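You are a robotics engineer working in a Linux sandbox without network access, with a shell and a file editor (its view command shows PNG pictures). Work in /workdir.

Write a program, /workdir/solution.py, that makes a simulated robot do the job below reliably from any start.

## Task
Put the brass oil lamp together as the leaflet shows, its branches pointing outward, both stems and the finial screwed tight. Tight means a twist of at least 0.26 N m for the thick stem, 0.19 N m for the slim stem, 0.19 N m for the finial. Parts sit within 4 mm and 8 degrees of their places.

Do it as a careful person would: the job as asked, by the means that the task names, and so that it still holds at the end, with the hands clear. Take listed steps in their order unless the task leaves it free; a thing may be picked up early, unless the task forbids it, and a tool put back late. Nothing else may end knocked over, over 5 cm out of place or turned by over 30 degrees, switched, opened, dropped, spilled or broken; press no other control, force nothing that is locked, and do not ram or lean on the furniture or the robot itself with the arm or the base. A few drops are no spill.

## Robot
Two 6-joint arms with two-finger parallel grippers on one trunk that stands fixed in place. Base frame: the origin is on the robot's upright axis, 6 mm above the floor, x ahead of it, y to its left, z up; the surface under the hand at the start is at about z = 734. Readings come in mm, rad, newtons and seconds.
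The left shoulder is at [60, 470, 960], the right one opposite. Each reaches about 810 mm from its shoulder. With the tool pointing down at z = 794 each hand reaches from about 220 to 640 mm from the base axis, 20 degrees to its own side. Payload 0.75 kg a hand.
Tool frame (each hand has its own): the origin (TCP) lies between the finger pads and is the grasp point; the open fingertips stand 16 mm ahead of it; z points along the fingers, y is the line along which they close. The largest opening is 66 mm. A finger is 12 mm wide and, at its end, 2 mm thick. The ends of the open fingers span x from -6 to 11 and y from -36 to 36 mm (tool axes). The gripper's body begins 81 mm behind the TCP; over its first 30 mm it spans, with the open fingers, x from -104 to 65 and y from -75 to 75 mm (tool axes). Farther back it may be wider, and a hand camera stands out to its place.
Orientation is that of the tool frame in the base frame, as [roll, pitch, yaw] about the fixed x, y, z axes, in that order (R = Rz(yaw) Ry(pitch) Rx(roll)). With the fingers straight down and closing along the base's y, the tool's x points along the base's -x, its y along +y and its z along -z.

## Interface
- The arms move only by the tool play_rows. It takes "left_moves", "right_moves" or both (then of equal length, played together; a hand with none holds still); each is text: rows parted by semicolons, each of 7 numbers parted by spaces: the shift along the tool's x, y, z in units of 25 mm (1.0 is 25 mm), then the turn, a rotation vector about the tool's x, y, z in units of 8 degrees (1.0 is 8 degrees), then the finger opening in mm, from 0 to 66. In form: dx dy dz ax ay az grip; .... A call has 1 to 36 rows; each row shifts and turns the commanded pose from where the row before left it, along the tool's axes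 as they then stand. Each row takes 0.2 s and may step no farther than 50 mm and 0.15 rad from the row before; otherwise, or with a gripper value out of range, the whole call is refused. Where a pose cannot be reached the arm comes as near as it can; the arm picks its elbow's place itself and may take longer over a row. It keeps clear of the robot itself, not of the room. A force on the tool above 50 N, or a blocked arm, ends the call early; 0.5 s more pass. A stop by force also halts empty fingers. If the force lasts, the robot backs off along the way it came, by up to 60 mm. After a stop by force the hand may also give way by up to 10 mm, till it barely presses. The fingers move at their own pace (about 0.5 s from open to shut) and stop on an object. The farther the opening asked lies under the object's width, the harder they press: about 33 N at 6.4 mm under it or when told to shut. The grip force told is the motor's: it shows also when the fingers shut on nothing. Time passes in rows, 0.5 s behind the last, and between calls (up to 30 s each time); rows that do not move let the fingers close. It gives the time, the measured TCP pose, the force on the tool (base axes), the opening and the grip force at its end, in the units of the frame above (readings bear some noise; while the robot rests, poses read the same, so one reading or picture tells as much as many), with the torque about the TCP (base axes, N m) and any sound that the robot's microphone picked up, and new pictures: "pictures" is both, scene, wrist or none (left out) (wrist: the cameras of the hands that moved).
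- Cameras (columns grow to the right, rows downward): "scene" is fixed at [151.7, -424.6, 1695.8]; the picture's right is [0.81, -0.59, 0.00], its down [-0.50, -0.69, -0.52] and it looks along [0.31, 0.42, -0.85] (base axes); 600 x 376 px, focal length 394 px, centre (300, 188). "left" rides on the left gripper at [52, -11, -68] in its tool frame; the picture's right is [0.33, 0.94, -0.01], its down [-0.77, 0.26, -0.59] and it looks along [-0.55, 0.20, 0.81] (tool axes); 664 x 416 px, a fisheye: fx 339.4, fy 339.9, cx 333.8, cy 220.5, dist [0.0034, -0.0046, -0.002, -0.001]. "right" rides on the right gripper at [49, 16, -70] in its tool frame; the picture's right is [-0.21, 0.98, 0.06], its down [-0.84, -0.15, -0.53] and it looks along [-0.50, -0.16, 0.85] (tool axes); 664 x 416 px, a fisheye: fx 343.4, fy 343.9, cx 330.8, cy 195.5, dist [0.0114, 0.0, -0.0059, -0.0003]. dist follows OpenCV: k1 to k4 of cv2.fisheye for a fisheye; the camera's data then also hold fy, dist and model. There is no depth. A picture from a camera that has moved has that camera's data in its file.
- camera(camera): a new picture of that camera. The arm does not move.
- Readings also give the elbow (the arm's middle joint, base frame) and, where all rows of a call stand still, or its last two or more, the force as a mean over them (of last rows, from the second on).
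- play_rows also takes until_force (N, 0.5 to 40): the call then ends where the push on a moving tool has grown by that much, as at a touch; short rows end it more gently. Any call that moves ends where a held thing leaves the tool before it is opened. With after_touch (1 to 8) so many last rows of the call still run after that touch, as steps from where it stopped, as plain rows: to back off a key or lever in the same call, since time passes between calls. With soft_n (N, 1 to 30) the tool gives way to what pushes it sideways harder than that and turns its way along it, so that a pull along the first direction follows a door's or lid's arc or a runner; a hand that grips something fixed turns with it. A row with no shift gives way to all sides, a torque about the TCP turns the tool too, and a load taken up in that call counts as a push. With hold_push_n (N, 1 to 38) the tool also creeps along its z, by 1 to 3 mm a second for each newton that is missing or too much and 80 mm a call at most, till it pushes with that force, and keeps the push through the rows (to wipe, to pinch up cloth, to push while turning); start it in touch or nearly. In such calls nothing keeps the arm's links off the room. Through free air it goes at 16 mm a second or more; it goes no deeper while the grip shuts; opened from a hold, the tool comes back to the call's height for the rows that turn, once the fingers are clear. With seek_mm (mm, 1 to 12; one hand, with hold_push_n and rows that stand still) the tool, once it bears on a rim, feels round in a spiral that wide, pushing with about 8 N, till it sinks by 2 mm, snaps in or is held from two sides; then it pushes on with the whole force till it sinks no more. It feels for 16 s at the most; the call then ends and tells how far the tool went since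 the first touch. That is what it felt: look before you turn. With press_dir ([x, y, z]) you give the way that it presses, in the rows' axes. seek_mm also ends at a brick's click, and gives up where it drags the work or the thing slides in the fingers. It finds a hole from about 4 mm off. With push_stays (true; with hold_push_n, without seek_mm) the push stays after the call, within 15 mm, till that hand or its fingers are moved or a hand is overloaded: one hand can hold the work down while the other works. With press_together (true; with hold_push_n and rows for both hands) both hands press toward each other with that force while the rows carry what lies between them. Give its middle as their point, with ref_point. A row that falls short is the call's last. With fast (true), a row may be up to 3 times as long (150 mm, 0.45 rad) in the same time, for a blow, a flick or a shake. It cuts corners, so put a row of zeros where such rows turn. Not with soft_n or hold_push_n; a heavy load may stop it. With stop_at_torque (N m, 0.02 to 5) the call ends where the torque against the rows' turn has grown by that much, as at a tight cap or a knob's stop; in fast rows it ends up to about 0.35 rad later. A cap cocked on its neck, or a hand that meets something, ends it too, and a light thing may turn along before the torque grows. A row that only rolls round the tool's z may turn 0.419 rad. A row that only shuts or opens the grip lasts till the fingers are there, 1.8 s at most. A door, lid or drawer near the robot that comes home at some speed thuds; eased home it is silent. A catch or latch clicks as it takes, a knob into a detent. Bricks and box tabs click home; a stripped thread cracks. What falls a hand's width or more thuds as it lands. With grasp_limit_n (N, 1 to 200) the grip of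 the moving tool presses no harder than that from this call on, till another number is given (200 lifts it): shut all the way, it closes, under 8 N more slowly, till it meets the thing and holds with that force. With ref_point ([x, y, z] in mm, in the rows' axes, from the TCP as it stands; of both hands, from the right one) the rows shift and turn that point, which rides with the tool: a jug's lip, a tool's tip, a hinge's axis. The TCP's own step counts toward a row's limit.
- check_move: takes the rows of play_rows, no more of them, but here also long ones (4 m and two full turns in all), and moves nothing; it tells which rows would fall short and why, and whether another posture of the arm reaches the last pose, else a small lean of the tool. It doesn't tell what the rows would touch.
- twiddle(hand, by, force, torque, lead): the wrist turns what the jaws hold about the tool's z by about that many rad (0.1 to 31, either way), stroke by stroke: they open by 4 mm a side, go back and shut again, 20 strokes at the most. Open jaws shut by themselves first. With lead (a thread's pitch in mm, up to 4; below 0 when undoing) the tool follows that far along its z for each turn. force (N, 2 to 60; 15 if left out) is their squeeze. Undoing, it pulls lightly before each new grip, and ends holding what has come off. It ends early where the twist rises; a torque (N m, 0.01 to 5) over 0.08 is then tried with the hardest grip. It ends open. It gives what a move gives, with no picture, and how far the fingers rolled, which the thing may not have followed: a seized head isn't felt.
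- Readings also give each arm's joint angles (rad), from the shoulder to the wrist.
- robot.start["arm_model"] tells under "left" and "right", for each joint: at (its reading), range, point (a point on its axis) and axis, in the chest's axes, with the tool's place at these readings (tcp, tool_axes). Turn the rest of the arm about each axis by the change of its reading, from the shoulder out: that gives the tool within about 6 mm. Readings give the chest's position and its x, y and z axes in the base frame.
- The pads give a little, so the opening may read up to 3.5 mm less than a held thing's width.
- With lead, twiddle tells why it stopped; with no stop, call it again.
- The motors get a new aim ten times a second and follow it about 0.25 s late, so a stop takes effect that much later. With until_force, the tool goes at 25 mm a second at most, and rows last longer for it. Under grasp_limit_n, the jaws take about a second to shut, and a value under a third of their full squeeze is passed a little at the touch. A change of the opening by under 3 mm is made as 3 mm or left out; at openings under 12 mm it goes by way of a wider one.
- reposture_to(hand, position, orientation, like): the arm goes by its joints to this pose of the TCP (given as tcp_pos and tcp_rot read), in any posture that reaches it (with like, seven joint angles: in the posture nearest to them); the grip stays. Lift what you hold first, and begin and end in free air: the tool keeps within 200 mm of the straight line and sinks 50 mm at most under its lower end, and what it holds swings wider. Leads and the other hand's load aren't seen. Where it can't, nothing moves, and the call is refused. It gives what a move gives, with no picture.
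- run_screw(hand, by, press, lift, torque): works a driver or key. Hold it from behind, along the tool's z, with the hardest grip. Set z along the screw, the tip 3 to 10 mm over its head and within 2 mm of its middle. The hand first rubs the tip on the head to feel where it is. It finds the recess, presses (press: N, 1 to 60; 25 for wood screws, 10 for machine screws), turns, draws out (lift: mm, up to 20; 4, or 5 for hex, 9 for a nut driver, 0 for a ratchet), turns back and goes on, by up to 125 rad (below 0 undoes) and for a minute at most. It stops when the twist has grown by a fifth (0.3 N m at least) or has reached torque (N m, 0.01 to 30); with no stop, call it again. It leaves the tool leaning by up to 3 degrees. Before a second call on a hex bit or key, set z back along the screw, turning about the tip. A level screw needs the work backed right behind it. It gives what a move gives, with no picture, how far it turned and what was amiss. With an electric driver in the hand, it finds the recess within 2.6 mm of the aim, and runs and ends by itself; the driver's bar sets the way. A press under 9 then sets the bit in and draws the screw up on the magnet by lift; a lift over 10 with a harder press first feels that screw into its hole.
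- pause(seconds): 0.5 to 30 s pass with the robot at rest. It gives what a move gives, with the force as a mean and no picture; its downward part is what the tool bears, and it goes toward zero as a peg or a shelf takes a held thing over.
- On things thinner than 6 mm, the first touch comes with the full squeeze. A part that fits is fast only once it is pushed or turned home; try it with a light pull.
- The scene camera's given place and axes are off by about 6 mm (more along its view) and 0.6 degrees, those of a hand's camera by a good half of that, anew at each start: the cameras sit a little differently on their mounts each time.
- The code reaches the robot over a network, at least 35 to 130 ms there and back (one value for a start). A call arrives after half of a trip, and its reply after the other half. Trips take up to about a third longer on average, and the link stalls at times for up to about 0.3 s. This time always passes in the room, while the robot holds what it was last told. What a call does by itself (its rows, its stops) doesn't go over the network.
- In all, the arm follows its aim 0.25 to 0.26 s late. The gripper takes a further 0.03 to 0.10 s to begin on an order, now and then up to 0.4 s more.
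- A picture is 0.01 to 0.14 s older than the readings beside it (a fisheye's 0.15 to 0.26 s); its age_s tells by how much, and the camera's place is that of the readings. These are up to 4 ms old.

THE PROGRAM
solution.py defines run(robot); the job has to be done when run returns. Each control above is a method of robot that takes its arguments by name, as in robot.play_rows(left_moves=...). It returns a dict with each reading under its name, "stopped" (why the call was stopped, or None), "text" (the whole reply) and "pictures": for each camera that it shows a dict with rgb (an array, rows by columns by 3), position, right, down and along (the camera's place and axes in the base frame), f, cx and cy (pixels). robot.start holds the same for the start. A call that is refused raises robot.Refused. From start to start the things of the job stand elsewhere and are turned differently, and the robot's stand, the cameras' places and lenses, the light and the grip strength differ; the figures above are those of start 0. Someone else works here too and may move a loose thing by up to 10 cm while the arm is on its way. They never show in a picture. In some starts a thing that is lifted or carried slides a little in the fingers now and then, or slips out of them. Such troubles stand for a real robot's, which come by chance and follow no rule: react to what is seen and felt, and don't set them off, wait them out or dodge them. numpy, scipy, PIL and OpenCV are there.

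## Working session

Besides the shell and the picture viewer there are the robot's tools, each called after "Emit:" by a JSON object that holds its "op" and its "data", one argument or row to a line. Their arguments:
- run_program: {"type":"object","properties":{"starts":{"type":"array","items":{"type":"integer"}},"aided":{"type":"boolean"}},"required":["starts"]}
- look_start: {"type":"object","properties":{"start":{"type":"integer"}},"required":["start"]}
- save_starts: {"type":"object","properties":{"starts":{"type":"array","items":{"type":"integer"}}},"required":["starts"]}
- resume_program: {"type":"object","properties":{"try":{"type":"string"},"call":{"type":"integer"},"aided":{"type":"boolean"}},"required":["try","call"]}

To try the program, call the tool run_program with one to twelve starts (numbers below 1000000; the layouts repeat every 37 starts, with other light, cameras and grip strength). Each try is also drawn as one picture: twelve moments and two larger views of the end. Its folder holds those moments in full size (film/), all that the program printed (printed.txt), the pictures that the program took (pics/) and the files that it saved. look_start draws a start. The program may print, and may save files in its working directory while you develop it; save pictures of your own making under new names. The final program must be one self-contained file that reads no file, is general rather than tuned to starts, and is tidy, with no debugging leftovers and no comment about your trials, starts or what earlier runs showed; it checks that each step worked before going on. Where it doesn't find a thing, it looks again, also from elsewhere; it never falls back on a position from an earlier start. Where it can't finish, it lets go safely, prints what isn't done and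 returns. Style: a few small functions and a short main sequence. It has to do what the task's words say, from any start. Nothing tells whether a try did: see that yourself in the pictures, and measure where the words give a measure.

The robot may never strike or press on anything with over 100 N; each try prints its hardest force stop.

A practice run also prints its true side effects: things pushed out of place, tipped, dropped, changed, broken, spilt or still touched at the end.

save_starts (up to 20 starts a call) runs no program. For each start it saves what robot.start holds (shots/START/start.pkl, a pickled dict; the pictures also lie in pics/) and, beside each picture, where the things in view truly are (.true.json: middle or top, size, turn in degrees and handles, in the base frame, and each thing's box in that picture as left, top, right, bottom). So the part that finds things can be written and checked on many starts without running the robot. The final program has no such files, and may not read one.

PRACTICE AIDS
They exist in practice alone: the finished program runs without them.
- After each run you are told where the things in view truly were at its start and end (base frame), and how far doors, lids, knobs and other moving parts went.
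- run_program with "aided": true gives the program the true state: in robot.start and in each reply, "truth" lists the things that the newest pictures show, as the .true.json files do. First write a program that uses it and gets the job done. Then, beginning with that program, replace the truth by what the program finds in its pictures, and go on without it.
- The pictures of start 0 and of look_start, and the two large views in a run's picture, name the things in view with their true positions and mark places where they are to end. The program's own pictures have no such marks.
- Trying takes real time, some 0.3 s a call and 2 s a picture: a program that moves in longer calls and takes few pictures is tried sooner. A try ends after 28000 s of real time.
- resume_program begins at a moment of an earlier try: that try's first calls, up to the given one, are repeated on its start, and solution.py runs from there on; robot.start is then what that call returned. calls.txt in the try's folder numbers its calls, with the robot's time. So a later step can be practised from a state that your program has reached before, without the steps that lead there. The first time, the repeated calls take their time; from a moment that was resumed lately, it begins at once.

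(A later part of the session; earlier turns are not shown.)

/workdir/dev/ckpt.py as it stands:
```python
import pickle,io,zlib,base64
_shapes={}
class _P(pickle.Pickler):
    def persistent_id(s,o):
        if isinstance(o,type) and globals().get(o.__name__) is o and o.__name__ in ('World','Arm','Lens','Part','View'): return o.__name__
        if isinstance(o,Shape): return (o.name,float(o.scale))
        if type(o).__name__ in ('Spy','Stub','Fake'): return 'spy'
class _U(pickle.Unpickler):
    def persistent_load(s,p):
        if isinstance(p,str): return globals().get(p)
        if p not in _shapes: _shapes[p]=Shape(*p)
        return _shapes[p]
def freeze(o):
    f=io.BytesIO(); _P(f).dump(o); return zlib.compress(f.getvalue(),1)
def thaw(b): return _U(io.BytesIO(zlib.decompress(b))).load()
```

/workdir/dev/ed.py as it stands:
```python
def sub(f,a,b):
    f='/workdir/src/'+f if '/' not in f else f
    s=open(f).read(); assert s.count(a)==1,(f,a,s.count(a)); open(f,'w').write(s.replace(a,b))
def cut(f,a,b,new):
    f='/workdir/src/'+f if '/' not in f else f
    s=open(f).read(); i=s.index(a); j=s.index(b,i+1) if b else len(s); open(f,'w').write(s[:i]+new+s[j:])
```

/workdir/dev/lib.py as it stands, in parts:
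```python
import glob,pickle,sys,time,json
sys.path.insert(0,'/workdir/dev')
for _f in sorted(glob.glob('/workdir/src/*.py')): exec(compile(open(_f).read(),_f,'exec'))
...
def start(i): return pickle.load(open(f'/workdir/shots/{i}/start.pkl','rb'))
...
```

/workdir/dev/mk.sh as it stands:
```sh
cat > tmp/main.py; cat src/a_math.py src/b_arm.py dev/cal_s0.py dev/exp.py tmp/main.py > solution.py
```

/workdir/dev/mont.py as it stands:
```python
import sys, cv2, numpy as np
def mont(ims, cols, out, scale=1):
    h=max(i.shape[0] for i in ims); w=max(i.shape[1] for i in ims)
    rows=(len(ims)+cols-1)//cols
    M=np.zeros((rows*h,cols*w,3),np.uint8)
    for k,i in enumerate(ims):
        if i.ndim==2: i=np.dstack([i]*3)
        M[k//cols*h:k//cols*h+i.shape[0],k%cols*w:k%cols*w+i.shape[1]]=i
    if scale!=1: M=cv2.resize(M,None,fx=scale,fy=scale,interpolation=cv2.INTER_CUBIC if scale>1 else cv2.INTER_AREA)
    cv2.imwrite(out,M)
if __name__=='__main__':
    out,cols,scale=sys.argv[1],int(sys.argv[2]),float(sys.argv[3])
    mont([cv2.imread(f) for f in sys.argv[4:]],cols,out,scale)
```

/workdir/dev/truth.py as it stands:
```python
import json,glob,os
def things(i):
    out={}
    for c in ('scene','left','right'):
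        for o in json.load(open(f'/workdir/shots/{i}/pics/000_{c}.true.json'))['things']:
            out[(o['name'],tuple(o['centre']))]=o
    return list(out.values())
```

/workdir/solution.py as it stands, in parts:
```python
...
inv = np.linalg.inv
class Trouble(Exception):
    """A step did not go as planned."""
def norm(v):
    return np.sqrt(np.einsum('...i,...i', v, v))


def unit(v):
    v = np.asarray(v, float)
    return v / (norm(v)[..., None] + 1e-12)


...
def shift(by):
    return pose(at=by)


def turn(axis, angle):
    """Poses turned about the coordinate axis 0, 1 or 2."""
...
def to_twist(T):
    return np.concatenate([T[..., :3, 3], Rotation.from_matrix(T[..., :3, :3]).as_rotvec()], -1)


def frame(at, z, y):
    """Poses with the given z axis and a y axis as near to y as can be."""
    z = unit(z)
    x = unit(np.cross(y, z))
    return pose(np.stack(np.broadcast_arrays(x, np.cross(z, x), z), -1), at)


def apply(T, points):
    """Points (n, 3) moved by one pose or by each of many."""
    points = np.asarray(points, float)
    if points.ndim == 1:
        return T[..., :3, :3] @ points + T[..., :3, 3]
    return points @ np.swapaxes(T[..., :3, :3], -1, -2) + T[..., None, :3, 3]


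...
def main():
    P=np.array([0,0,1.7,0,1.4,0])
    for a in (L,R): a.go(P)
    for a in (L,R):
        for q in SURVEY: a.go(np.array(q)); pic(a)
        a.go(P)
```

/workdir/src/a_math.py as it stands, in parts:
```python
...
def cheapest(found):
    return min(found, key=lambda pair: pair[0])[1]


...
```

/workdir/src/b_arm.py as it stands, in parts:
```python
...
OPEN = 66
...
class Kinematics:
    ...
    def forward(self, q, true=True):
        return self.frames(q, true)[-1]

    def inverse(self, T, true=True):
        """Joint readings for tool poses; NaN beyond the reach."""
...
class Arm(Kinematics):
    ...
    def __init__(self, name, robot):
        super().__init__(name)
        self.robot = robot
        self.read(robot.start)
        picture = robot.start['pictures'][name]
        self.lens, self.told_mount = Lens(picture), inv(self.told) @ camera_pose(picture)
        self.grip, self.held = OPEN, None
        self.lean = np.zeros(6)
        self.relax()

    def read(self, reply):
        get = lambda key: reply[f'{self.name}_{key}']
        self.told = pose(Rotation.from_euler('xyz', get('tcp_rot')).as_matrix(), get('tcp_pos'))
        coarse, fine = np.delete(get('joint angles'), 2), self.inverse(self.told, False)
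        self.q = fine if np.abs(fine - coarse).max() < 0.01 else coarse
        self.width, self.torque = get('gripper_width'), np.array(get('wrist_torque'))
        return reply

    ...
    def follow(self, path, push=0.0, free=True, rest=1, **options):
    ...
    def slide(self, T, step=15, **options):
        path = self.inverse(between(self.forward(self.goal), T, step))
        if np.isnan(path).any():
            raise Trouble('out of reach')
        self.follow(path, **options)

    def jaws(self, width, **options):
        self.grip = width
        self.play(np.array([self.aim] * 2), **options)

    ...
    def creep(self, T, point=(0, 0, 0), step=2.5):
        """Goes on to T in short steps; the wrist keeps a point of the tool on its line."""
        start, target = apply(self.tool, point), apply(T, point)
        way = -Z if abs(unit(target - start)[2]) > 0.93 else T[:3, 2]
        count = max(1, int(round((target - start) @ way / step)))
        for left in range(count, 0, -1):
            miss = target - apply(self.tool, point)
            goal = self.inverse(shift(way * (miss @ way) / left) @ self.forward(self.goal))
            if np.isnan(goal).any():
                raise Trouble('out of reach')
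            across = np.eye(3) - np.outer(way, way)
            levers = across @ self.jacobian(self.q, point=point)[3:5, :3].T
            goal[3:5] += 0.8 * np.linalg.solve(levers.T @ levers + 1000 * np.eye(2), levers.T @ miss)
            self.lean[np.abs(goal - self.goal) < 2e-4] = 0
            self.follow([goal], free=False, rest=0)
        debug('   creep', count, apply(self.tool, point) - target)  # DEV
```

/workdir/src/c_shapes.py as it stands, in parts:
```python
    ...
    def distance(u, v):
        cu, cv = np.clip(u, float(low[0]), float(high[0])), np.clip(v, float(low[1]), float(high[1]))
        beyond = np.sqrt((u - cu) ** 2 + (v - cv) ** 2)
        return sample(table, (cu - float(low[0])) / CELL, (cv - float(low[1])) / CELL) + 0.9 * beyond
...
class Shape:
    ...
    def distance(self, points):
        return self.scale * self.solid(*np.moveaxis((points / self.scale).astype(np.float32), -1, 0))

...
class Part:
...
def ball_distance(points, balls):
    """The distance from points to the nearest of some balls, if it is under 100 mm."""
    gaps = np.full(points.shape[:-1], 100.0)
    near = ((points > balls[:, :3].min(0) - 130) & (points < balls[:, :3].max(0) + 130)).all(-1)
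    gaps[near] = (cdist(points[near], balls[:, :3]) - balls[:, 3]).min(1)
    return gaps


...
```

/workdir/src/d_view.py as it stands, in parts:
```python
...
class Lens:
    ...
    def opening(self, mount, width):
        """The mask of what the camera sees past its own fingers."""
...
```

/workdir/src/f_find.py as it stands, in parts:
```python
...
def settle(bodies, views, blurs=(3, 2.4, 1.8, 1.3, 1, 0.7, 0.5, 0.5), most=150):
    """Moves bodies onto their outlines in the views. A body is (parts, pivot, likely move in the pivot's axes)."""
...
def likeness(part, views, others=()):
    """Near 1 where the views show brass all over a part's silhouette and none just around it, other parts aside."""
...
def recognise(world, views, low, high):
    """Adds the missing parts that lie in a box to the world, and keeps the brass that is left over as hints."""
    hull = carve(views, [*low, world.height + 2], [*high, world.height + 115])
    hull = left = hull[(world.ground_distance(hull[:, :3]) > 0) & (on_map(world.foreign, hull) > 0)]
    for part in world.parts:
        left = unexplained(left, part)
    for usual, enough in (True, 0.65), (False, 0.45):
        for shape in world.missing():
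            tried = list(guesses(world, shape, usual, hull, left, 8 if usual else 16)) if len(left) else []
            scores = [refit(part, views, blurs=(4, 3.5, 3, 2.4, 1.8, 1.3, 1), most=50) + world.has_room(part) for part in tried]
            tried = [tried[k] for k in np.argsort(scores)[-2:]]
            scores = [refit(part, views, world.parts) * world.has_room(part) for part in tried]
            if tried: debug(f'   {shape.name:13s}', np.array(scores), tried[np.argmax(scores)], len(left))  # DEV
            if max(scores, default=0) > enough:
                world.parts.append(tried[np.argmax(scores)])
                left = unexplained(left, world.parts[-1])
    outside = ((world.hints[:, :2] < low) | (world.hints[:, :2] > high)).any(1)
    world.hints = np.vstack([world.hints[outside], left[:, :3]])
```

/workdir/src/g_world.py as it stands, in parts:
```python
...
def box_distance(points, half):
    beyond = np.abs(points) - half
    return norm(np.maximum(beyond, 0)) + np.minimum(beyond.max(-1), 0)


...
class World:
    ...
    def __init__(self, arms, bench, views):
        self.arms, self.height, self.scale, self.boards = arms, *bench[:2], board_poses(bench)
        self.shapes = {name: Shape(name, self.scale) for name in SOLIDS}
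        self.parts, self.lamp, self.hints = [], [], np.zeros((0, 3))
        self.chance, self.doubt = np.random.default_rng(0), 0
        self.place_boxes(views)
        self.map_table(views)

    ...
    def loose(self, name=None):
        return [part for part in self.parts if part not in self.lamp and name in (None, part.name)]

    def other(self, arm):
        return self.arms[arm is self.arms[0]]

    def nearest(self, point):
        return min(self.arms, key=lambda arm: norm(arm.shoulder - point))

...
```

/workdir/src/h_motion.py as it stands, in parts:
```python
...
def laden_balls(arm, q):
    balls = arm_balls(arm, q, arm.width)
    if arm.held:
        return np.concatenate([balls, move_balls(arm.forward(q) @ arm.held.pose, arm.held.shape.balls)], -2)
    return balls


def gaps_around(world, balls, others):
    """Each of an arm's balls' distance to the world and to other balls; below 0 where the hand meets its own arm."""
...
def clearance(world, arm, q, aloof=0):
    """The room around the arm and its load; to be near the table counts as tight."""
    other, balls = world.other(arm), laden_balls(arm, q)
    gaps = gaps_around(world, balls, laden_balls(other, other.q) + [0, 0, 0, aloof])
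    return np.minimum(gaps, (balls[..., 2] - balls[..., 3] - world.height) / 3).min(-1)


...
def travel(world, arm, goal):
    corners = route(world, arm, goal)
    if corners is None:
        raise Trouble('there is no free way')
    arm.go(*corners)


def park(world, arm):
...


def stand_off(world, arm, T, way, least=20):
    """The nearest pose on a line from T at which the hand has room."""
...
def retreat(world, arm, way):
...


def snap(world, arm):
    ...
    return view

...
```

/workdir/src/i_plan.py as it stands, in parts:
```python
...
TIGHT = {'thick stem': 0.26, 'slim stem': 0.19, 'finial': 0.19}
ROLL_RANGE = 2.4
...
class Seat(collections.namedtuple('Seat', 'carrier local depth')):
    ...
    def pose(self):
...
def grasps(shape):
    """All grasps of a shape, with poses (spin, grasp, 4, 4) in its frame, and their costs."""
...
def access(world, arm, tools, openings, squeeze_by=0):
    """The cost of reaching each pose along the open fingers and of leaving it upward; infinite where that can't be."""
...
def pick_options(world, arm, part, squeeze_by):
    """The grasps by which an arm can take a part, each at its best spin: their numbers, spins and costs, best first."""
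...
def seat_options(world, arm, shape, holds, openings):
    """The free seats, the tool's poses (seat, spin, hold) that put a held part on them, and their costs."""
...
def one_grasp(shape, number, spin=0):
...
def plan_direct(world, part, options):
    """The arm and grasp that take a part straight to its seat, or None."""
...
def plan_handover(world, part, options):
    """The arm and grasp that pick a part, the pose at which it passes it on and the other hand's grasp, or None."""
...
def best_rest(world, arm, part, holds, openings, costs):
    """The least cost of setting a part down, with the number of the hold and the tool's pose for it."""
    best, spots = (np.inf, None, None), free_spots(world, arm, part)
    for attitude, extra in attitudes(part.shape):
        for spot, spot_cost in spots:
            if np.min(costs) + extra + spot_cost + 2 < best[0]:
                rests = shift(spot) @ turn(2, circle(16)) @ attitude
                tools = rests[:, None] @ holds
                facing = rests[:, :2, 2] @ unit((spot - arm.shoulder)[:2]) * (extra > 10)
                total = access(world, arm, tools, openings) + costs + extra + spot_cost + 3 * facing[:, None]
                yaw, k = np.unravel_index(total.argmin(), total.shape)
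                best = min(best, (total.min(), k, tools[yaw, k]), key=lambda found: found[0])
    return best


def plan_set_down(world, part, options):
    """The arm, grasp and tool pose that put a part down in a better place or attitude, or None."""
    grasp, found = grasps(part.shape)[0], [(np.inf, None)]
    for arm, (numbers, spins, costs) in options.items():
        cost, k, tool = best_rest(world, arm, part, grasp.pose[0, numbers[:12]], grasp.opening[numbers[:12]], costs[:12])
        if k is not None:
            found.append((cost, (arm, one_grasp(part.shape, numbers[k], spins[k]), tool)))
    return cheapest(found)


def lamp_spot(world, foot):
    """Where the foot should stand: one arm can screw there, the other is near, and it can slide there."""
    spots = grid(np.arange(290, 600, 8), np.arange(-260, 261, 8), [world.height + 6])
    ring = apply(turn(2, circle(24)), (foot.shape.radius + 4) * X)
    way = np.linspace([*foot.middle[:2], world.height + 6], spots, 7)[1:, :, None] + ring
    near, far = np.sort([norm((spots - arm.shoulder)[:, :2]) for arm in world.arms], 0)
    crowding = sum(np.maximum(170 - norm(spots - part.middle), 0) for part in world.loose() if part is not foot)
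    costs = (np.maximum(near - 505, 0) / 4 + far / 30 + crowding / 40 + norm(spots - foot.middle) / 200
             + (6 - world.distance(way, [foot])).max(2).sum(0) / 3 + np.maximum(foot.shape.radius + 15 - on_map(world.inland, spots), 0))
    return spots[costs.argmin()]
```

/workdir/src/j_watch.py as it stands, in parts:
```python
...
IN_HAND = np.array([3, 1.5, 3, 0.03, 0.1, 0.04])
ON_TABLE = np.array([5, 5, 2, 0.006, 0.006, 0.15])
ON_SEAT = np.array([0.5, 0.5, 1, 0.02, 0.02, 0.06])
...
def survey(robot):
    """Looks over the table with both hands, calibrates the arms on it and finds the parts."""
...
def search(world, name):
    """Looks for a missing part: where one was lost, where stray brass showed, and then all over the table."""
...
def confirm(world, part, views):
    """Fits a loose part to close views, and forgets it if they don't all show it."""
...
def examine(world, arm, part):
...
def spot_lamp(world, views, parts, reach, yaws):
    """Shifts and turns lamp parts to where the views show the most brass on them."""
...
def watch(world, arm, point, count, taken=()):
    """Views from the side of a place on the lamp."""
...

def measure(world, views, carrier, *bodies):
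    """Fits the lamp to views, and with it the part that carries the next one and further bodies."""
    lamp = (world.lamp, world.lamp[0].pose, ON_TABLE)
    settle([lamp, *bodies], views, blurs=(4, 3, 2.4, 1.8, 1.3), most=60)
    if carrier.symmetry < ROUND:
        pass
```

```bash
cd /workdir && python3 - <<'E'
import sys; sys.path.insert(0,'/workdir/dev')
from ed import *
cut('j_watch.py','def measure',None,'''def measure(world, views, rattling=(), *bodies):
    """Fits the lamp to views, and with it those of its parts that have play, and further bodies."""
    foot = world.lamp[0]
    level = frame(foot.pose[:3, 3], Z, foot.pose[:3, 1]) @ inv(foot.pose)
    for part in world.lamp:
        part.pose = level @ part.pose
    settle([(world.lamp, foot.pose, ON_TABLE), *bodies], views, blurs=(4, 3, 2.4, 1.8, 1.3), most=60)
    own = [([part], part.pose, ON_SEAT) for part in rattling if part.shape.symmetry < ROUND]
    rest = [part for part in world.lamp if all(part not in parts for parts, *_ in own)]
    settle([(rest, foot.pose, ON_TABLE), *own, *bodies], views, blurs=(1.8, 1.3, 1, 0.7, 0.5, 0.5))
''')
sub('g_world.py','self.parts, self.lamp, self.hints = [], [], np.zeros((0, 3))','self.parts, self.lamp, self.lost, self.hints = [], [], [], np.zeros((0, 3))')
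sub('b_arm.py','self.grip, self.held = OPEN, None','self.grip, self.held, self.grasp = OPEN, None, None')
open('/workdir/src/b_arm.py','a').write('''
    def sink(self, depth, push):
        """Lowers the tool by a depth or till it is held up, and then lets what is under it bear its load and a push."""
        for _ in range(count := int(max(depth, 0) / 4) + 1):
            self.slide(shift(-depth / count * Z) @ self.forward(self.goal), free=False, rest=0)
            if (self.tool - self.forward(self.goal))[2, 3] > 4:
                break
        self.follow([self.goal], self.held.shape.weight + push, free=False)

    @property
    def roll(self):
        return self.goal[5] * self.signs[5]

    def twist(self, angle, push=0.0, free=False, rest=0):
        """Rolls the tool about its z, and tells the torque against that."""
        turned = self.goal + [0, 0, 0, 0, 0, angle * self.signs[5]]
        self.follow(np.linspace(self.goal, turned, int(abs(angle) / 0.11) + 2)[1:], push, free, rest)
        return -self.torque @ self.told[:3, 2]
''')
E
cat > src/k_hands.py <<'E'
# ---------------------------------------------------------------- taking and leaving parts


def come_to(world, arm, T, way, least):
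    travel(world, arm, arm.inverse(stand_off(world, arm, T, way, least)))


def let_go(world, arm, opening):
    """Opens the hand, which leaves its part to the world, and draws it back."""
    part = arm.held and Part(arm.held.shape, arm.tool @ arm.held.pose)
    arm.held, arm.goal, arm.lean = None, arm.q, np.zeros(6)
    arm.follow([arm.goal], free=False)
    arm.jaws(opening)
    world.parts += [part] if part else []
    retreat(world, arm, -arm.tool[:3, 2])
    arm.grip = OPEN
    return part


def seize(world, arm, part, grasp, views):
    """Closes a hand on a part, after a last look that it is still there."""
    T = part.pose @ grasp.pose
    come_to(world, arm, T, -T[:3, 2], 60)
    confirm(world, part, [*views, snap(world, arm)])
    T, arm.grip = part.pose @ grasp.pose, grasp.opening
    arm.slide(T @ shift(-28 * Z), 8)
    arm.creep(T, 10 * Z, 4)
    arm.jaws(0)
    debug('  seize', arm.name, part, 'width', arm.width, round(grasp.width, 1))  # DEV
    world.parts.remove(part)
    if not -3.5 < arm.width - grasp.width < 4:
        world.lost.append(part.middle)
        let_go(world, arm, grasp.opening)
        raise Trouble(f'the fingers missed the {part.name}')
    held = inv(arm.tool) @ part.pose
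    arm.held = Part(part.shape, shift(-(held @ grasp.pose)[1, 3] * Y) @ held)
    arm.grasp = grasp._replace(width=arm.width)


def pick(world, arm, part, grasp, views):
    park(world, world.other(arm))
    seize(world, arm, part, grasp, views if views[0].arm is arm else examine(world, arm, part))
    retreat(world, arm, Z)


def set_down(world, arm, rest):
    """Lowers the held part till it rests in a pose."""
    come_to(world, arm, rest @ inv(arm.held.pose), Z, 30)
    part = Part(arm.held.shape, arm.tool @ arm.held.pose)
    settle([([part], arm.tool, IN_HAND / 2)], [snap(world, arm)])
    debug('  in hand', to_twist(inv(arm.tool) @ part.pose @ inv(arm.held.pose)))  # DEV
    arm.held.pose = inv(arm.tool) @ part.pose
    T = rest @ inv(arm.held.pose)
    arm.slide(shift(12 * Z) @ T, 8)
    arm.sink((arm.tool - T)[2, 3] + 1, 1)
    debug('  set down', (arm.tool - T)[:3, 3])  # DEV
    let_go(world, arm, arm.grasp.opening)


def hand_over(world, giver, meeting, grasp):
    taker = world.other(giver)
    travel(world, giver, giver.inverse(meeting))
    part = Part(giver.held.shape, giver.tool @ giver.held.pose)
    world.parts.append(part)
    try:
        seize(world, taker, part, grasp, examine(world, taker, part))
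    finally:
        world.parts = [other for other in world.parts if other is not part]
    giver.held = None
    let_go(world, giver, giver.grasp.opening)
    park(world, giver)


def relocate(world, part, options, views):
    plan = plan_set_down(world, part, options)
    if plan:
        arm, grasp, tool = plan
        pick(world, arm, part, grasp, views)
        set_down(world, arm, tool)
    return plan


def ways_to_take(world, part, squeeze_by):
    options = {arm: pick_options(world, arm, part, squeeze_by) for arm in world.arms}
    return {arm: found for arm, found in options.items() if len(found[0])}


def fetch(world, name):
    """The arm that holds such a part ready for its seat, or None if the part has only come a step nearer to that."""
    if not world.loose(name):
        search(world, name)
    for squeeze_by in 0, 3:
        ranked = [(min(found[2][0] for found in options.values()), part)
                  for part in world.loose(name) if (options := ways_to_take(world, part, squeeze_by))]
        if not ranked:
            continue
        part = cheapest(ranked)
        arm = world.nearest(part.middle)
        park(world, world.other(arm))
        views = examine(world, arm, part)
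        options = ways_to_take(world, part, squeeze_by)
        if plan := plan_direct(world, part, options):
            pick(world, plan[0], part, plan[1], views)
            return plan[0]
        if plan := name == 'branch' and plan_handover(world, part, options):
            pick(world, plan[0], part, plan[1], views)
            hand_over(world, plan[0], *plan[2:])
            return world.other(plan[0])
        if relocate(world, part, options, views):
            return None
    raise Trouble(f'the {name} cannot be grasped')
E
cat > src/l_lamp.py <<'E'
# ---------------------------------------------------------------- building the lamp


def place_foot(world):
    """Slides the foot, which is too heavy to lift, to where both arms can work on it."""
    if not world.loose('foot'):
        search(world, 'foot')
    foot = world.loose('foot')[0]
    spot = lamp_spot(world, foot)
    arm = world.nearest(spot)
    park(world, world.other(arm))
    views = examine(world, arm, foot)
    way = (spot - foot.middle) * [1, 1, 0]
    if norm(way) < 18:
        return world.lamp.append(foot)
    grasp, costs = grasps(foot.shape)
    ends = np.array([foot.pose, shift(way) @ foot.pose])[:, None, None] @ grasp.pose
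    costs = costs + access(world, arm, ends, grasp.opening).sum(0) + np.nan_to_num(np.ptp(arm.inverse(ends), axis=0)).sum(-1)
    costs = costs - 2 * np.abs(ends[0, ..., :3, 1] @ unit(way))
    if np.isinf(costs.min()):
        raise Trouble('the foot cannot be grasped')
    spin, number = np.unravel_index(costs.argmin(), costs.shape)
    seize(world, arm, foot, one_grasp(foot.shape, number, spin), views)
    held, arm.held = arm.held, None
    arm.slide(shift(way + 10 * unit(way)) @ arm.forward(arm.goal), 8, free=False)
    arm.held = held
    let_go(world, arm, OPEN)


def seated(seat, part):
    """The pose on a seat that is nearest to a part's own."""
    local = inv(seat.pose) @ part.pose
    return seat.pose @ turn(2, np.arctan2(local[1, 0] - local[0, 1], local[0, 0] + local[1, 1]) * (part.shape.symmetry > 1))


def sight(world, arm, seat, views):
    """Measures the held part against its seat: the tool's pose that brings it home, and how far it is off."""
    views = [*views, snap(world, arm)]
    part = Part(arm.held.shape, arm.tool @ arm.held.pose)
    measure(world, views, [seat.carrier], ([part], arm.tool, IN_HAND))
    debug('  in hand', to_twist(inv(arm.tool) @ part.pose @ inv(arm.held.pose)), 'off', to_twist(inv(seated(seat, part)) @ part.pose)[:5], 'like %.2f' % likeness(part, views, world.parts), 'lamp', world.lamp[0].pose[:3, 3])  # DEV
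    arm.held.pose = inv(arm.tool) @ part.pose
    keep_fit(world, views)  # DEV
    return seated(seat, part) @ inv(arm.held.pose), (part.pose - seat.pose)[:3, 3]


def insert(world, arm):
    """Brings the held part onto a free seat while the other hand's camera watches from the side."""
    helper, shape = world.other(arm), arm.held.shape
    seats, tools, costs = seat_options(world, arm, shape, inv(arm.held.pose)[None], arm.grasp.opening)
    if np.isinf(costs.min()):
        raise Trouble(f'the {shape.name} cannot be seated as it is held')
    best = np.unravel_index(costs.argmin(), costs.shape)
    seat, home = seats[best[0]], tools[best]
    come_to(world, arm, shift((seat.depth + 20) * Z) @ home, Z, 20)
    for attempt in range(5):
        arm.slide(shift((seat.depth + 18) * Z) @ home, 8)
        views = watch(world, helper, seat.pose[:3, 3], 2)
        home, _ = sight(world, arm, seat, views)
        home = shift(world.chance.normal(0, 0.4 * attempt, 3) * [1, 1, 0]) @ home
        arm.slide(shift((seat.depth + 12) * Z) @ home, 3)
        arm.creep(shift((seat.depth - 1) * Z) @ home, apply(arm.held.pose, shape.skin[:, 2].min() * Z))
        arm.sink(seat.depth, 3)
        debug('  sunk', (arm.tool - home)[:3, 3])  # DEV
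        home, off = sight(world, arm, seat, [snap(world, helper)])
        if norm(off[:2]) < 2 and off[2] < (seat.depth - 1 if shape.name in TIGHT else 2):
            return seat
        arm.slide(shift((seat.depth + 28 - off[2]) * Z) @ arm.tool, 8)
    raise Trouble(f'the {shape.name} does not go onto its seat')


def tighten(arm, needed, idle):
    """Turns on, pressing the lamp onto the table so that it stays behind, till the torque is reached."""
    for push in 8, 18, 30:
        arm.twist(0.15, push + arm.held.shape.weight)
        torque = np.mean([arm.twist(0.02, push + arm.held.shape.weight) for _ in range(4)]) - idle
        debug('  tighten', push, round(torque, 2), round(idle, 2))  # DEV
        if torque < 0.1 or torque > needed + 0.13:
            break
    return torque


def screw(world, arm):
    """Screws the held part down in strokes until it is tight."""
    part, torques = arm.held, [0.1] * 3
    for _ in range(12):
        places = []
        while arm.roll < ROLL_RANGE - 0.5:
            torques.append(arm.twist(0.6, part.shape.weight + 3))
            places.append(arm.tool[:3, 3])
            if torques[-1] > np.median(torques) + 0.13 and arm.roll < ROLL_RANGE - 0.5:
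                if tighten(arm, TIGHT[part.name], np.median(torques)) > TIGHT[part.name]:
                    return
        debug('  stroke', np.array(torques[-len(places):]), np.mean(places, 0), np.ptp(places, axis=0), arm.width)  # DEV
        arm.held, arm.goal, arm.lean = None, arm.q, np.zeros(6)
        arm.follow([arm.goal], free=False)
        arm.jaws(OPEN)
        arm.slide(frame(np.mean(places, 0) + 12 * Z, -Z, arm.tool[:3, 1]))
        arm.twist(-ROLL_RANGE - arm.roll, free=True)
        arm.creep(frame(np.mean(places, 0), -Z, arm.tool[:3, 1]), step=3)
        arm.jaws(0)
        if abs(arm.width - arm.grasp.width) > 3:
            raise Trouble(f'the {part.name} has left its stud')
        arm.held = part
    raise Trouble(f'the {part.name} does not get tight')


def accept(world, helper, seat, part):
    """Counts a part that was let go to the lamp, if views show it on its seat."""
    part.pose = seated(seat, part)
    world.lamp.append(part)
    views = watch(world, helper, seat.pose[:3, 3], 1, [snap(world, helper)])
    if part.name in TIGHT:
        spot_lamp(world, views, world.lamp, 20, np.arange(-1.4, 0.17, 0.05))
    world.lamp.remove(part)
    measure(world, views, [seat.carrier], ([part], part.pose, ANYWHERE / 2))
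    off, score = to_twist(inv(seated(seat, part)) @ part.pose), likeness(part, views, world.parts)
    debug('  accept', part.name, off, round(score, 2), 'lamp', world.lamp[0].pose[:3, 3])  # DEV
    keep_fit(world, views)  # DEV
    if score < 0.1 or norm(off[:3]) > 3.5 or norm(off[3:5]) > 0.14:
        raise Trouble(f'the {part.name} does not sit on its seat')
    world.lamp.append(part)
    if part.name != 'branch':
        part.pose = seated(seat, part)


def mount(world, name):
    arm = fetch(world, name)
    if arm:
        seat = insert(world, arm)
        if name in TIGHT:
            screw(world, arm)
        accept(world, world.other(arm), seat, let_go(world, arm, arm.grasp.opening))


def free_hands(world):
    """After a trouble, sets down what the hands still hold and notes where they lost something."""
    for arm in sorted(world.arms, key=lambda arm: bool(arm.held)):
        if arm.held and arm.width < arm.grasp.width - 3:
            world.lost.append(arm.tool[:3, 3])
            arm.held = None
        if arm.held:
            retreat(world, arm, Z)
            park(world, world.other(arm))
            part = Part(arm.held.shape, arm.tool @ arm.held.pose)
            rest = best_rest(world, arm, part, inv(arm.held.pose)[None], arm.grasp.opening, 0)[2]
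            if rest is not None:
                set_down(world, arm, rest)
        elif arm.grip < OPEN:
            let_go(world, arm, min(arm.width + 12, OPEN))


def add_to_lamp(world, name):
    count, world.doubt = len(world.lamp), 0
    for _ in range(10):
        checkpoint(world, name)  # DEV
        try:
            free_hands(world)
            place_foot(world) if name == 'foot' else mount(world, name)
        except Trouble as trouble:
            print(f'{name}: {trouble}; trying again')
            world.doubt += 1
            on_trouble(world)  # DEV
        if len(world.lamp) > count:
            return
    raise Trouble(f'the {name} could not be put in its place')


LEAFLET = ['foot', 'drip dish', 'thick stem', 'hub', 'slim stem', *['branch'] * 4, *['cup'] * 4, 'spouted dish', 'finial']


def run(robot):
    world = survey(robot)
    try:
        for name in LEAFLET:
            add_to_lamp(world, name)
    except Trouble as trouble:
        print(f'Stopped, as {trouble}. Not done:', ', '.join(LEAFLET[len(world.lamp):]))
    free_hands(world)
    for arm in world.arms:
        park(world, arm)
E
python3 - <<'E'
import sys; sys.path.insert(0,'/workdir/dev')
from ed import *
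sub('i_plan.py','(total.min(), k, tools[yaw, k])','(total.min(), k, rests[yaw])')
sub('i_plan.py',"with the number of the hold and the tool's pose for it","with the number of the hold and the part's pose for it")
cut('i_plan.py','def plan_set_down','def lamp_spot','''def plan_set_down(world, part, options):
    """The arm and grasp that put a part down in a better place or attitude, and its pose there, or None."""
    grasp, found = grasps(part.shape)[0], [(np.inf, None)]
    for arm, (numbers, spins, costs) in options.items():
        holds = grasp.pose[0, numbers[:12]]
        cost, k, rest = best_rest(world, arm, part, holds, grasp.opening[numbers[:12]], costs[:12])
        if rest is not None:
            chosen = one_grasp(part.shape, numbers[k], spins[k])
            found.append((cost, (arm, chosen, rest @ holds[k] @ inv(chosen.pose))))
    return cheapest(found)


''')
sub('k_hands.py','''        arm, grasp, tool = plan
        pick(world, arm, part, grasp, views)
        set_down(world, arm, tool)''','''        arm, grasp, rest = plan
        pick(world, arm, part, grasp, views)
        set_down(world, arm, rest)''')
E
cat > dev/harness.py <<'E'
import time,traceback
np.set_printoptions(precision=2, suppress=True, linewidth=190)
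class Spy:
    def __init__(s, robot): s.r=robot; s.start=s.last=robot.start; s.Refused=robot.Refused; s.truth=robot.start.get('truth',[]); s.n=CALL0; s.k=0
    def __getattr__(s, name):
        def call(**k):
            s.n+=1; r=getattr(s.r,name)(**k)
            if 'left_tcp_pos' in r: s.last=r
            if r['stopped'] or 'sound' in r['text']: print('  >>',s.n,name,' | '.join(l for l in r['text'].split('\n') if not l.startswith(('left_','right_','chest','left joints','right joints','clock')))[:250])
            if r.get('pictures'): s.truth=r.get('truth')
            return r
        return call
def debug(*a): print(spy.n,*a)
def keep_view(world,view):
    spy.k+=1; view.id=f'{spy.n}' if len(world.parts) else f's{spy.k}'
    open(f'v_{view.id}.pkl','wb').write(freeze((world,{k:view.__dict__[k] for k in ('arm','lens','q','width','told_mount','rgb','id')},spy.truth)))
def keep_fit(world,views): open(f'f_{spy.n}.pkl','wb').write(freeze((world,[v.id for v in views])))
class Halt(Exception): pass
def checkpoint(world,name):
    open(f'c_{spy.n}.pkl','wb').write(freeze(world)); print(f'== {spy.n} {name} t={spy.last["clock"]:.0f} real={time.time()-T0:.0f}')
    if len(world.lamp)>=UNTIL: raise Halt
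troubles=0
def on_trouble(world):
    global troubles
    troubles+=1; open(f't_{spy.n}.pkl','wb').write(freeze(world)); print('   at',spy.n,[f.name for f in traceback.extract_tb(sys.exc_info()[2])][1:])
    if troubles>=TROUBLES: raise Halt
def show(*names):
    for o in spy.truth or []:
        if any(n in o['name'] for n in names): print('   ',o['name'],o['centre'],o['yaw'],o['tilt'])
import sys
_run=run
def run(robot):
    global spy,T0
    spy=Spy(robot); T0=time.time()
    try:
        if not STATE: return _run(spy)
        world=thaw(base64.b64decode(STATE))
        if 'main' in globals(): return main(world)
        for name in LEAFLET[len(world.lamp):]: add_to_lamp(world,name)
        for arm in world.arms: park(world,arm)
    except Halt: pass
    except Exception: print(traceback.format_exc()[-900:])
    finally: print('END',spy.n,spy.last['clock'],round(time.time()-T0))
E
cat > dev/build.py <<'E'
"""build.py [final] [try=NNN_startK call=N] [until=n] [troubles=n] [main=file]"""
import sys,glob,base64
o=dict(a.split('=') if '=' in a else (a,1) for a in sys.argv[1:])
s='\n\n'.join(open(f).read() for f in sorted(glob.glob('/workdir/src/*.py')))
if 'final' in o: s=''.join(l for l in s.splitlines(True) if not l.rstrip().endswith('# DEV'))
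else:
    st=base64.b64encode(open(f"/workdir/runs/{o['try']}/c_{o['call']}.pkl",'rb').read()) if 'try' in o else None
    s+=f"\nSTATE={st!r}\nCALL0={o.get('call',0)}\nUNTIL={o.get('until',99)}\nTROUBLES={o.get('troubles',99)}\n"+open('/workdir/dev/ckpt.py').read()+open('/workdir/dev/harness.py').read()
    if 'main' in o: s+=open(o['main']).read()
compile(s,'s','exec'); open('/workdir/solution.py','w').write(s); print(len(s.splitlines()),'lines')
E
python3 -m pyflakes --version 2>/dev/null; python3 dev/build.py until=5 troubles=1; head -5 runs/012_start0/calls.txt | cut -c1-150
```

```text
1813 lines
1 3.2 s play_rows
2 5.9 s play_rows
3 6.0 s camera
4 7.2 s play_rows
5 8.7 s play_rows
```

Emit:
{"op": "run_program", "data": {
  "starts": [0],
  "aided": true
}}

```text
start 0: the program ran to its end; ended at 137 s after 88 calls; force stops 0; side effects: none; picture: runs/022_start0/film.png
truly, at the start (base frame, mm): lamp foot middle [482.0, 23.0, 766.0], turned -68.0 degrees; drip dish middle [561.0, 451.0, 757.0], turned 36.0 degrees; lamp hub middle [417.0, 498.0, 759.0], turned -95.0 degrees; spouted oil dish middle [569.0, 333.0, 757.0], turned -70.0 degrees; lamp branch middle [359.0, -287.0, 752.0], turned 5.0 degrees; oil cup middle [357.0, -231.0, 763.0], turned -176.0 degrees; lamp branch middle [484.0, -286.0, 753.0], turned -79.0 degrees; oil cup middle [448.0, -210.0, 763.0], turned 23.0 degrees; lamp branch middle [498.0, -422.0, 741.0], turned 178.0 degrees; oil cup middle [522.0, -144.0, 763.0], turned 25.0 degrees; lamp branch middle [584.0, -301.0, 753.0], turned 83.0 degrees; oil cup middle [587.0, -180.0, 763.0], turned -43.0 degrees; thick stem middle [298.0, 405.0, 765.0], turned 165.0 degrees; slim stem middle [439.0,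 349.0, 760.0], turned 37.0 degrees; finial middle [397.0, 276.0, 758.0], turned -60.0 degrees; stem board middle [439.0, 381.0, 746.0], turned -92.0 degrees
truly, at the end (base frame, mm): lamp foot middle [482.0, 23.0, 766.0], turned -68.0 degrees; drip dish middle [561.0, 451.0, 757.0], turned 36.0 degrees; lamp hub middle [417.0, 498.0, 759.0], turned -95.0 degrees; spouted oil dish middle [569.0, 333.0, 757.0], turned -70.0 degrees; lamp branch middle [359.0, -287.0, 752.0], turned 5.0 degrees; oil cup middle [357.0, -231.0, 763.0], turned -176.0 degrees; lamp branch middle [484.0, -286.0, 753.0], turned -79.0 degrees; oil cup middle [448.0, -210.0, 763.0], turned 23.0 degrees; lamp branch middle [498.0, -422.0, 741.0], turned 178.0 degrees; oil cup middle [522.0, -144.0, 763.0], turned 25.0 degrees; lamp branch middle [584.0, -301.0, 753.0], turned 83.0 degrees; oil cup middle [587.0, -180.0, 763.0], turned -43.0 degrees; thick stem middle [298.0, 405.0, 765.0], turned 165.0 degrees; slim stem middle [439.0, 349.0, 760.0], turned 37.0 degrees; finial middle [397.0, 276.0, 758.0], turned -60.0 degrees; stem board middle [439.0, 381.0, 746.0], turned -92.0 degrees
88 bench [ 735.61    1.05  446.77  379.86   -0.05  503.48 -250.66    0.09    0.  ] 0.5686976168259902
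88    foot          [0.94 0.93] <foot [488.3  21.1 766.5] tilt 0.5> 29344
88    drip dish     [0.81 0.82] <drip dish [570.1 450.8 757.2] tilt 0.3> 21349
88    spouted dish  [0.89 0.89] <spouted dish [578.6 332.3 756.7] tilt 0.9> 14336
88    thick stem    [0.74 0.72] <thick stem [305.7 403.2 766. ] tilt 89.7> 10875
88    hub           [0.61 0.64] <hub [426.  496.4 760.7] tilt 2.2> 9687
88    cup           [0.91 0.92] <cup [ 592.4 -181.2  763. ] tilt 1.8> 9687
88    cup           [0.9  0.91] <cup [ 453.8 -211.6  763.6] tilt 1.1> 8637
88    cup           [0.81 0.9 ] <cup [ 527.4 -145.1  763.3] tilt 0.2> 7495
88    cup           [0.22 0.81] <cup [ 362.4 -232.5  763.7] tilt 1.4> 6421
88    slim stem     [0.83 0.83] <slim stem [446.  348.6 761.4] tilt 89.9> 5348
88    finial        [0.89 0.87] <finial [405.  274.8 759.5] tilt 97.3> 4601
88    branch        [0.73 0.93] <branch [ 589.4 -302.8  755.1] tilt 92.1> 4176
88    branch        [0.74 0.73] <branch [ 502.5 -424.2  742.1] tilt 90.0> 3634
88    branch        [0.4  0.73] <branch [ 489.4 -287.2  754.9] tilt 87.1> 3330
88    branch        [0.53 0.8 ] <branch [ 364.1 -288.   752.9] tilt 78.1> 2793
88    hub           [0.64 0.63] <hub [426.  496.4 760.7] tilt 2.3> 2431
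== 88 foot t=136 real=118
foot: there is no place to look from; trying again
   at 88 ['place_foot', 'examine', 'look_around', 'look']
END 88 136.5 118
```

```bash
cd /workdir && wc -l src/* | tail -13 | tr -s ' \n' ' '; ls runs/022_start0 | head -8 | tr '\n' ' '; cat > tmp/t1.py <<'E'
import sys; sys.path.insert(0,'dev')
from lib import *
W=thaw(open('runs/022_start0/c_88.pkl','rb').read()); a=W.arms[0]
print(a.q,a.goal,clearance(W,a,a.q[None]))
b=laden_balls(a,a.q[None]); print(gaps_around(W,b,laden_balls(W.arms[1],W.arms[1].q))[0,:25])
print(W.distance(b[0,:12,:3]), box_distance(b[0,:3,:3],PLATFORM))
E
python3 tmp/t1.py
```

```text
 102 src/a_math.py 195 src/b_arm.py 196 src/c_shapes.py 121 src/d_view.py 85 src/e_calibrate.py 156 src/f_find.py 108 src/g_world.py 123 src/h_motion.py 222 src/i_plan.py 128 src/j_watch.py 111 src/k_hands.py 181 src/l_lamp.py 1728 total c_88.pkl calls.txt film film.png pics printed.txt solution.py t_88.pkl [ 0.   0.   1.7 -0.   1.4 -0. ] [ 0.   0.   1.7 -0.   1.4 -0. ] [10.]
[10. 54. 54. 54. 54. 48. 70. 70. 70. 70. 70. 70. 83. 79. 79. 79. 79. 79. 79. 79. 70. 70. 80. 58. 58.]
[127.1  227.1  287.09 347.09 407.09 426.54 419.07 416.57 417.89 423.01 420.79 385.12] [127.1  227.1  287.09]
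```

```bash
cd /workdir && ls runs/022_start0 | wc -l; du -sh runs/022_start0; python3 - <<'E'
import sys; sys.path.insert(0,'/workdir/dev')
from ed import *
sub('c_shapes.py',', if it is under 100 mm."""\n    gaps = np.full(points.shape[:-1], 100.0)',', where that is small."""\n    gaps = np.full(points.shape[:-1], 200.0)')
sub('f_find.py',"debug(f'   {shape.name:13s}'","len(views) < 20 and debug(f'   {shape.name:13s}'")
E
python3 dev/build.py try=022_start0 call=88 until=5 troubles=1
```

```text
36
32M	runs/022_start0
1813 lines
```

Emit:
{"op": "resume_program", "data": {
  "try": "022_start0",
  "call": 88,
  "aided": true
}}

```text
start 0: the program ran to its end; ended at 170 s after 23 calls; force stops 0; side effects: none; picture: runs/023_start0/film.png
truly, at the start (base frame, mm): lamp foot middle [482.0, 23.0, 766.0], turned -68.0 degrees; drip dish middle [561.0, 451.0, 757.0], turned 36.0 degrees; lamp hub middle [417.0, 498.0, 759.0], turned -95.0 degrees; spouted oil dish middle [569.0, 333.0, 757.0], turned -70.0 degrees; lamp branch middle [359.0, -287.0, 752.0], turned 5.0 degrees; oil cup middle [357.0, -231.0, 763.0], turned -176.0 degrees; lamp branch middle [484.0, -286.0, 753.0], turned -79.0 degrees; oil cup middle [448.0, -210.0, 763.0], turned 23.0 degrees; lamp branch middle [498.0, -422.0, 741.0], turned 178.0 degrees; oil cup middle [522.0, -144.0, 763.0], turned 25.0 degrees; lamp branch middle [584.0, -301.0, 753.0], turned 83.0 degrees; oil cup middle [587.0, -180.0, 763.0], turned -43.0 degrees; thick stem middle [298.0, 405.0, 765.0], turned 165.0 degrees; slim stem middle [439.0, 349.0, 760.0], turned 37.0 degrees; finial middle [397.0, 276.0, 758.0], turned -60.0 degrees; stem board middle [439.0, 381.0, 746.0],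 turned -92.0 degrees
truly, at the end (base frame, mm): lamp foot middle [359.0, 85.0, 766.0], turned -53.0 degrees; drip dish middle [561.0, 451.0, 757.0], turned 36.0 degrees; lamp hub middle [417.0, 498.0, 759.0], turned -95.0 degrees; spouted oil dish middle [569.0, 333.0, 757.0], turned -70.0 degrees; lamp branch middle [359.0, -287.0, 752.0], turned 5.0 degrees; oil cup middle [357.0, -231.0, 763.0], turned -176.0 degrees; lamp branch middle [484.0, -286.0, 753.0], turned -79.0 degrees; oil cup middle [448.0, -210.0, 763.0], turned 23.0 degrees; lamp branch middle [498.0, -422.0, 741.0], turned 178.0 degrees; oil cup middle [522.0, -144.0, 763.0], turned 25.0 degrees; lamp branch middle [584.0, -301.0, 753.0], turned 83.0 degrees; oil cup middle [587.0, -180.0, 763.0], turned -43.0 degrees; thick stem middle [298.0, 405.0, 765.0], turned 165.0 degrees; slim stem middle [439.0, 349.0, 760.0], turned 37.0 degrees; finial middle [397.0, 276.0, 758.0], turned -60.0 degrees; stem board middle [439.0, 381.0, 746.0], turned -92.0 degrees
== 88 foot t=136 real=0
94   confirm <foot [488.8  20.6 766.8] tilt 0.0> 0.92 0.79
97   confirm <foot [488.5  20.7 766.5] tilt 0.0> 0.95 0.87
106    creep 8 [-1.59  1.64 -1.63]
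107   seize left <foot [488.5  20.7 766.5] tilt 0.0> width 7.6 7.6
Traceback (most recent call last):
  File "solution.py", line 1809, in run
    for name in LEAFLET[len(world.lamp):]: add_to_lamp(world,name)
                                           ~~~~~~~~~~~^^^^^^^^^^^^
  File "solution.py", line 1725, in add_to_lamp
    checkpoint(world, name)  # DEV
    ~~~~~~~~~~^^^^^^^^^^^^^
  File "solution.py", line 1790, in checkpoint
    open(f'c_{spy.n}.pkl','wb').write(freeze(world)); print(f'== {spy.n} {name} t={spy.last["clock"]:.0f} real={time.time()-T0:.0f}')
                                      ~~~~~~^^^^^^^
  File "solution.py", line 1769, in freeze
    f=io.BytesIO(); _P(f).dump(o); return zlib.compress(f.getvalue(),1)
                    ~~~~~~~~~~^^^
_pickle.PicklingError: Can't pickle <class '<run_path>.Grasp'>: import of module '<run_path>' failed

END 111 169.9 29
```

```bash
cd /workdir && python3 - <<'E'
import sys; sys.path.insert(0,'/workdir/dev')
from ed import *
sub('dev/ckpt.py',"'View')","'View','Grasp','Seat')")
sub('b_arm.py',"        debug('   creep', count, apply(self.tool, point) - target)  # DEV\n","        debug('   creep', ' '.join('%.1f,%.1f,%.1f' % tuple(e) for e in trace[-5:] + [apply(self.tool, point) - target]))  # DEV\n")
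sub('b_arm.py',"        for left in range(count, 0, -1):\n            miss = target - apply(self.tool, point)\n","        trace = []  # DEV\n        for left in range(count, 0, -1):\n            miss = target - apply(self.tool, point)\n            trace.append(-miss)  # DEV\n")
E
python3 dev/build.py try=022_start0 call=88 until=5 troubles=1
```

```text
1815 lines
```

Emit:
{"op": "resume_program", "data": {
  "try": "022_start0",
  "call": 88,
  "aided": true
}}

```text
start 0: the program ran to its end; ended at 984 s after 508 calls; force stops 0; side effects: the hand isn't clear of lamp high; picture: runs/024_start0/film.png
truly, at the start (base frame, mm): lamp foot middle [482.0, 23.0, 766.0], turned -68.0 degrees; drip dish middle [561.0, 451.0, 757.0], turned 36.0 degrees; lamp hub middle [417.0, 498.0, 759.0], turned -95.0 degrees; spouted oil dish middle [569.0, 333.0, 757.0], turned -70.0 degrees; lamp branch middle [359.0, -287.0, 752.0], turned 5.0 degrees; oil cup middle [357.0, -231.0, 763.0], turned -176.0 degrees; lamp branch middle [484.0, -286.0, 753.0], turned -79.0 degrees; oil cup middle [448.0, -210.0, 763.0], turned 23.0 degrees; lamp branch middle [498.0, -422.0, 741.0], turned 178.0 degrees; oil cup middle [522.0, -144.0, 763.0], turned 25.0 degrees; lamp branch middle [584.0, -301.0, 753.0], turned 83.0 degrees; oil cup middle [587.0, -180.0, 763.0], turned -43.0 degrees; thick stem middle [298.0, 405.0, 765.0], turned 165.0 degrees; slim stem middle [439.0, 349.0, 760.0], turned 37.0 degrees; finial middle [397.0, 276.0, 758.0], turned -60.0 degrees; stem board middle [439.0, 381.0, 746.0], turned -92.0 degrees
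truly, at the end (base frame, mm): lamp foot middle [372.0, 87.0, 766.0], turned -67.0 degrees; drip dish middle [373.0, 87.0, 780.0], turned 139.0 degrees; lamp hub middle [372.0, 88.0, 859.0], turned -44.0 degrees; spouted oil dish middle [569.0, 333.0, 757.0], turned -70.0 degrees; lamp branch middle [484.0, -286.0, 753.0], turned -79.0 degrees; oil cup middle [448.0, -210.0, 763.0], turned 23.0 degrees; lamp branch middle [498.0, -422.0, 741.0], turned 178.0 degrees; oil cup middle [522.0, -144.0, 763.0], turned 25.0 degrees; lamp branch middle [584.0, -301.0, 753.0], turned 83.0 degrees; oil cup middle [587.0, -180.0, 763.0], turned -43.0 degrees; thick stem middle [372.0, 87.0, 835.0], turned -100.0 degrees; slim stem middle [372.0, 87.0, 922.0], turned -92.0 degrees; finial middle [397.0, 276.0, 758.0], turned -60.0 degrees; branch board middle [498.0, -249.0, 755.0], turned -85.0 degrees; stem board middle [439.0, 381.0, 746.0], turned -92.0 degrees
12.4 0.4,0.3,11.0 0.6,0.0,8.0 -0.3,-0.1,5.8 -0.7,0.3,2.9 -0.1,-0.2,-0.3
405   sunk [ 0.59 -0.2  -0.82]
409   in hand [ 0.94 -0.   -0.51 -0.    0.03  0.01] off [ 0.4  -1.55 -0.3  -0.03  0.01] like 0.49 lamp [379.36  85.75 733.6 ]
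419   accept hub [-0.44  1.28 -1.98  0.01  0.    0.  ] 0.61 lamp [379.18  85.96 734.19]
== 419 slim stem t=697 real=518
426   confirm <slim stem [445.7 348.4 761. ] tilt 89.4> 0.97 0.94
429   confirm <slim stem [445.7 348.1 761. ] tilt 89.3> 0.98 0.94
436    creep 9.2,-10.2,17.5 6.1,-8.9,12.7 4.8,-5.9,9.6 3.2,-4.6,6.7 1.8,-1.7,4.0 0.1,-0.6,0.9
437   seize left <slim stem [445.7 348.1 761. ] tilt 89.3> width 26.3 26.0
441   in hand [ 0.6  -0.05  0.65 -0.   -0.04  0.01]
447   set down [-0.47  1.71 -1.2 ]
== 450 slim stem t=744 real=565
456   confirm <slim stem [448.7 389.7 797.6] tilt 0.0> 0.97 0.9
459   confirm <slim stem [448.7 389.6 797.9] tilt 0.0> 0.97 0.94
467    creep 0.3,0.2,19.6 0.7,0.0,15.7 -0.6,0.3,11.6 0.0,0.1,7.6 0.6,0.1,5.0 0.6,0.2,-0.4
468   seize left <slim stem [448.7 389.6 797.9] tilt 0.0> width 26.3 26.0
479   in hand [ 0.13  0.03 -0.44 -0.01 -0.   -0.  ] off [-2.05  0.12 27.4   0.01  0.  ] like 0.97 lamp [378.94  86.11 733.18]
485    creep 0.4,0.5,13.1 0.5,0.3,10.8 -0.5,0.5,7.8 0.2,-0.6,5.9 1.0,-0.6,2.9 -0.5,-0.3,-2.2
488   sunk [-0.25 -0.27  4.02]
492   in hand [-0.09 -0.06  0.73  0.01  0.01  0.  ] off [-0.99  1.27  2.66  0.01  0.02] like 0.89 lamp [378.36  86.27 733.83]
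499   stroke [0.09 0.07 0.08 0.06 0.1  0.12 0.09] [378.94  84.85 932.69] [0.9  0.79 0.8 ] 26.3
508    creep 0.6,-0.1,12.5 -0.5,0.1,9.0 0.2,-0.2,6.6 0.2,0.1,3.6 -0.7,-0.2,-1.4
517   stroke [0.09 0.09 0.11 0.12 0.08 0.09 0.09 0.06] [378.56  84.93 928.57] [2.32 1.85 1.26] 25.9
526    creep -0.0,-0.8,12.2 -1.0,1.5,6.4 0.1,-0.0,5.8 0.1,-0.0,3.8 0.2,0.1,0.1
535   stroke [0.11 0.09 0.06 0.09 0.08 0.12 0.11 0.08] [378.3   85.48 927.1 ] [1.1  0.94 1.03] 25.9
544    creep -0.7,-0.9,12.6 -0.1,2.0,7.3 -0.0,0.3,5.6 -0.4,-0.2,3.1 0.5,-0.5,0.1
553   stroke [0.11 0.06 0.1  0.08 0.04 0.1  0.14 0.13] [378.29  85.37 926.2 ] [1.2  0.71 1.  ] 26.3
562    creep -0.4,0.5,11.6 -0.5,1.0,9.1 -0.3,0.4,5.2 -0.1,-0.1,2.5 0.3,0.0,-0.5
571   stroke [0.11 0.08 0.1  0.06 0.07 0.07 0.08 0.09] [378.48  85.05 923.17] [1.4  1.56 0.98] 26.3
580    creep 1.1,1.6,12.0 0.7,0.7,9.0 -0.1,-0.5,6.0 -0.1,-0.5,3.7 -0.5,-0.1,-0.8
588   tighten 8 0.4 0.09
596   accept slim stem [-0.52 -0.27 -2.15 -0.01 -0.01  0.  ] 0.96 lamp [377.75  88.15 732.74]
== 596 branch t=984 real=865
END 596 984.3 865
```

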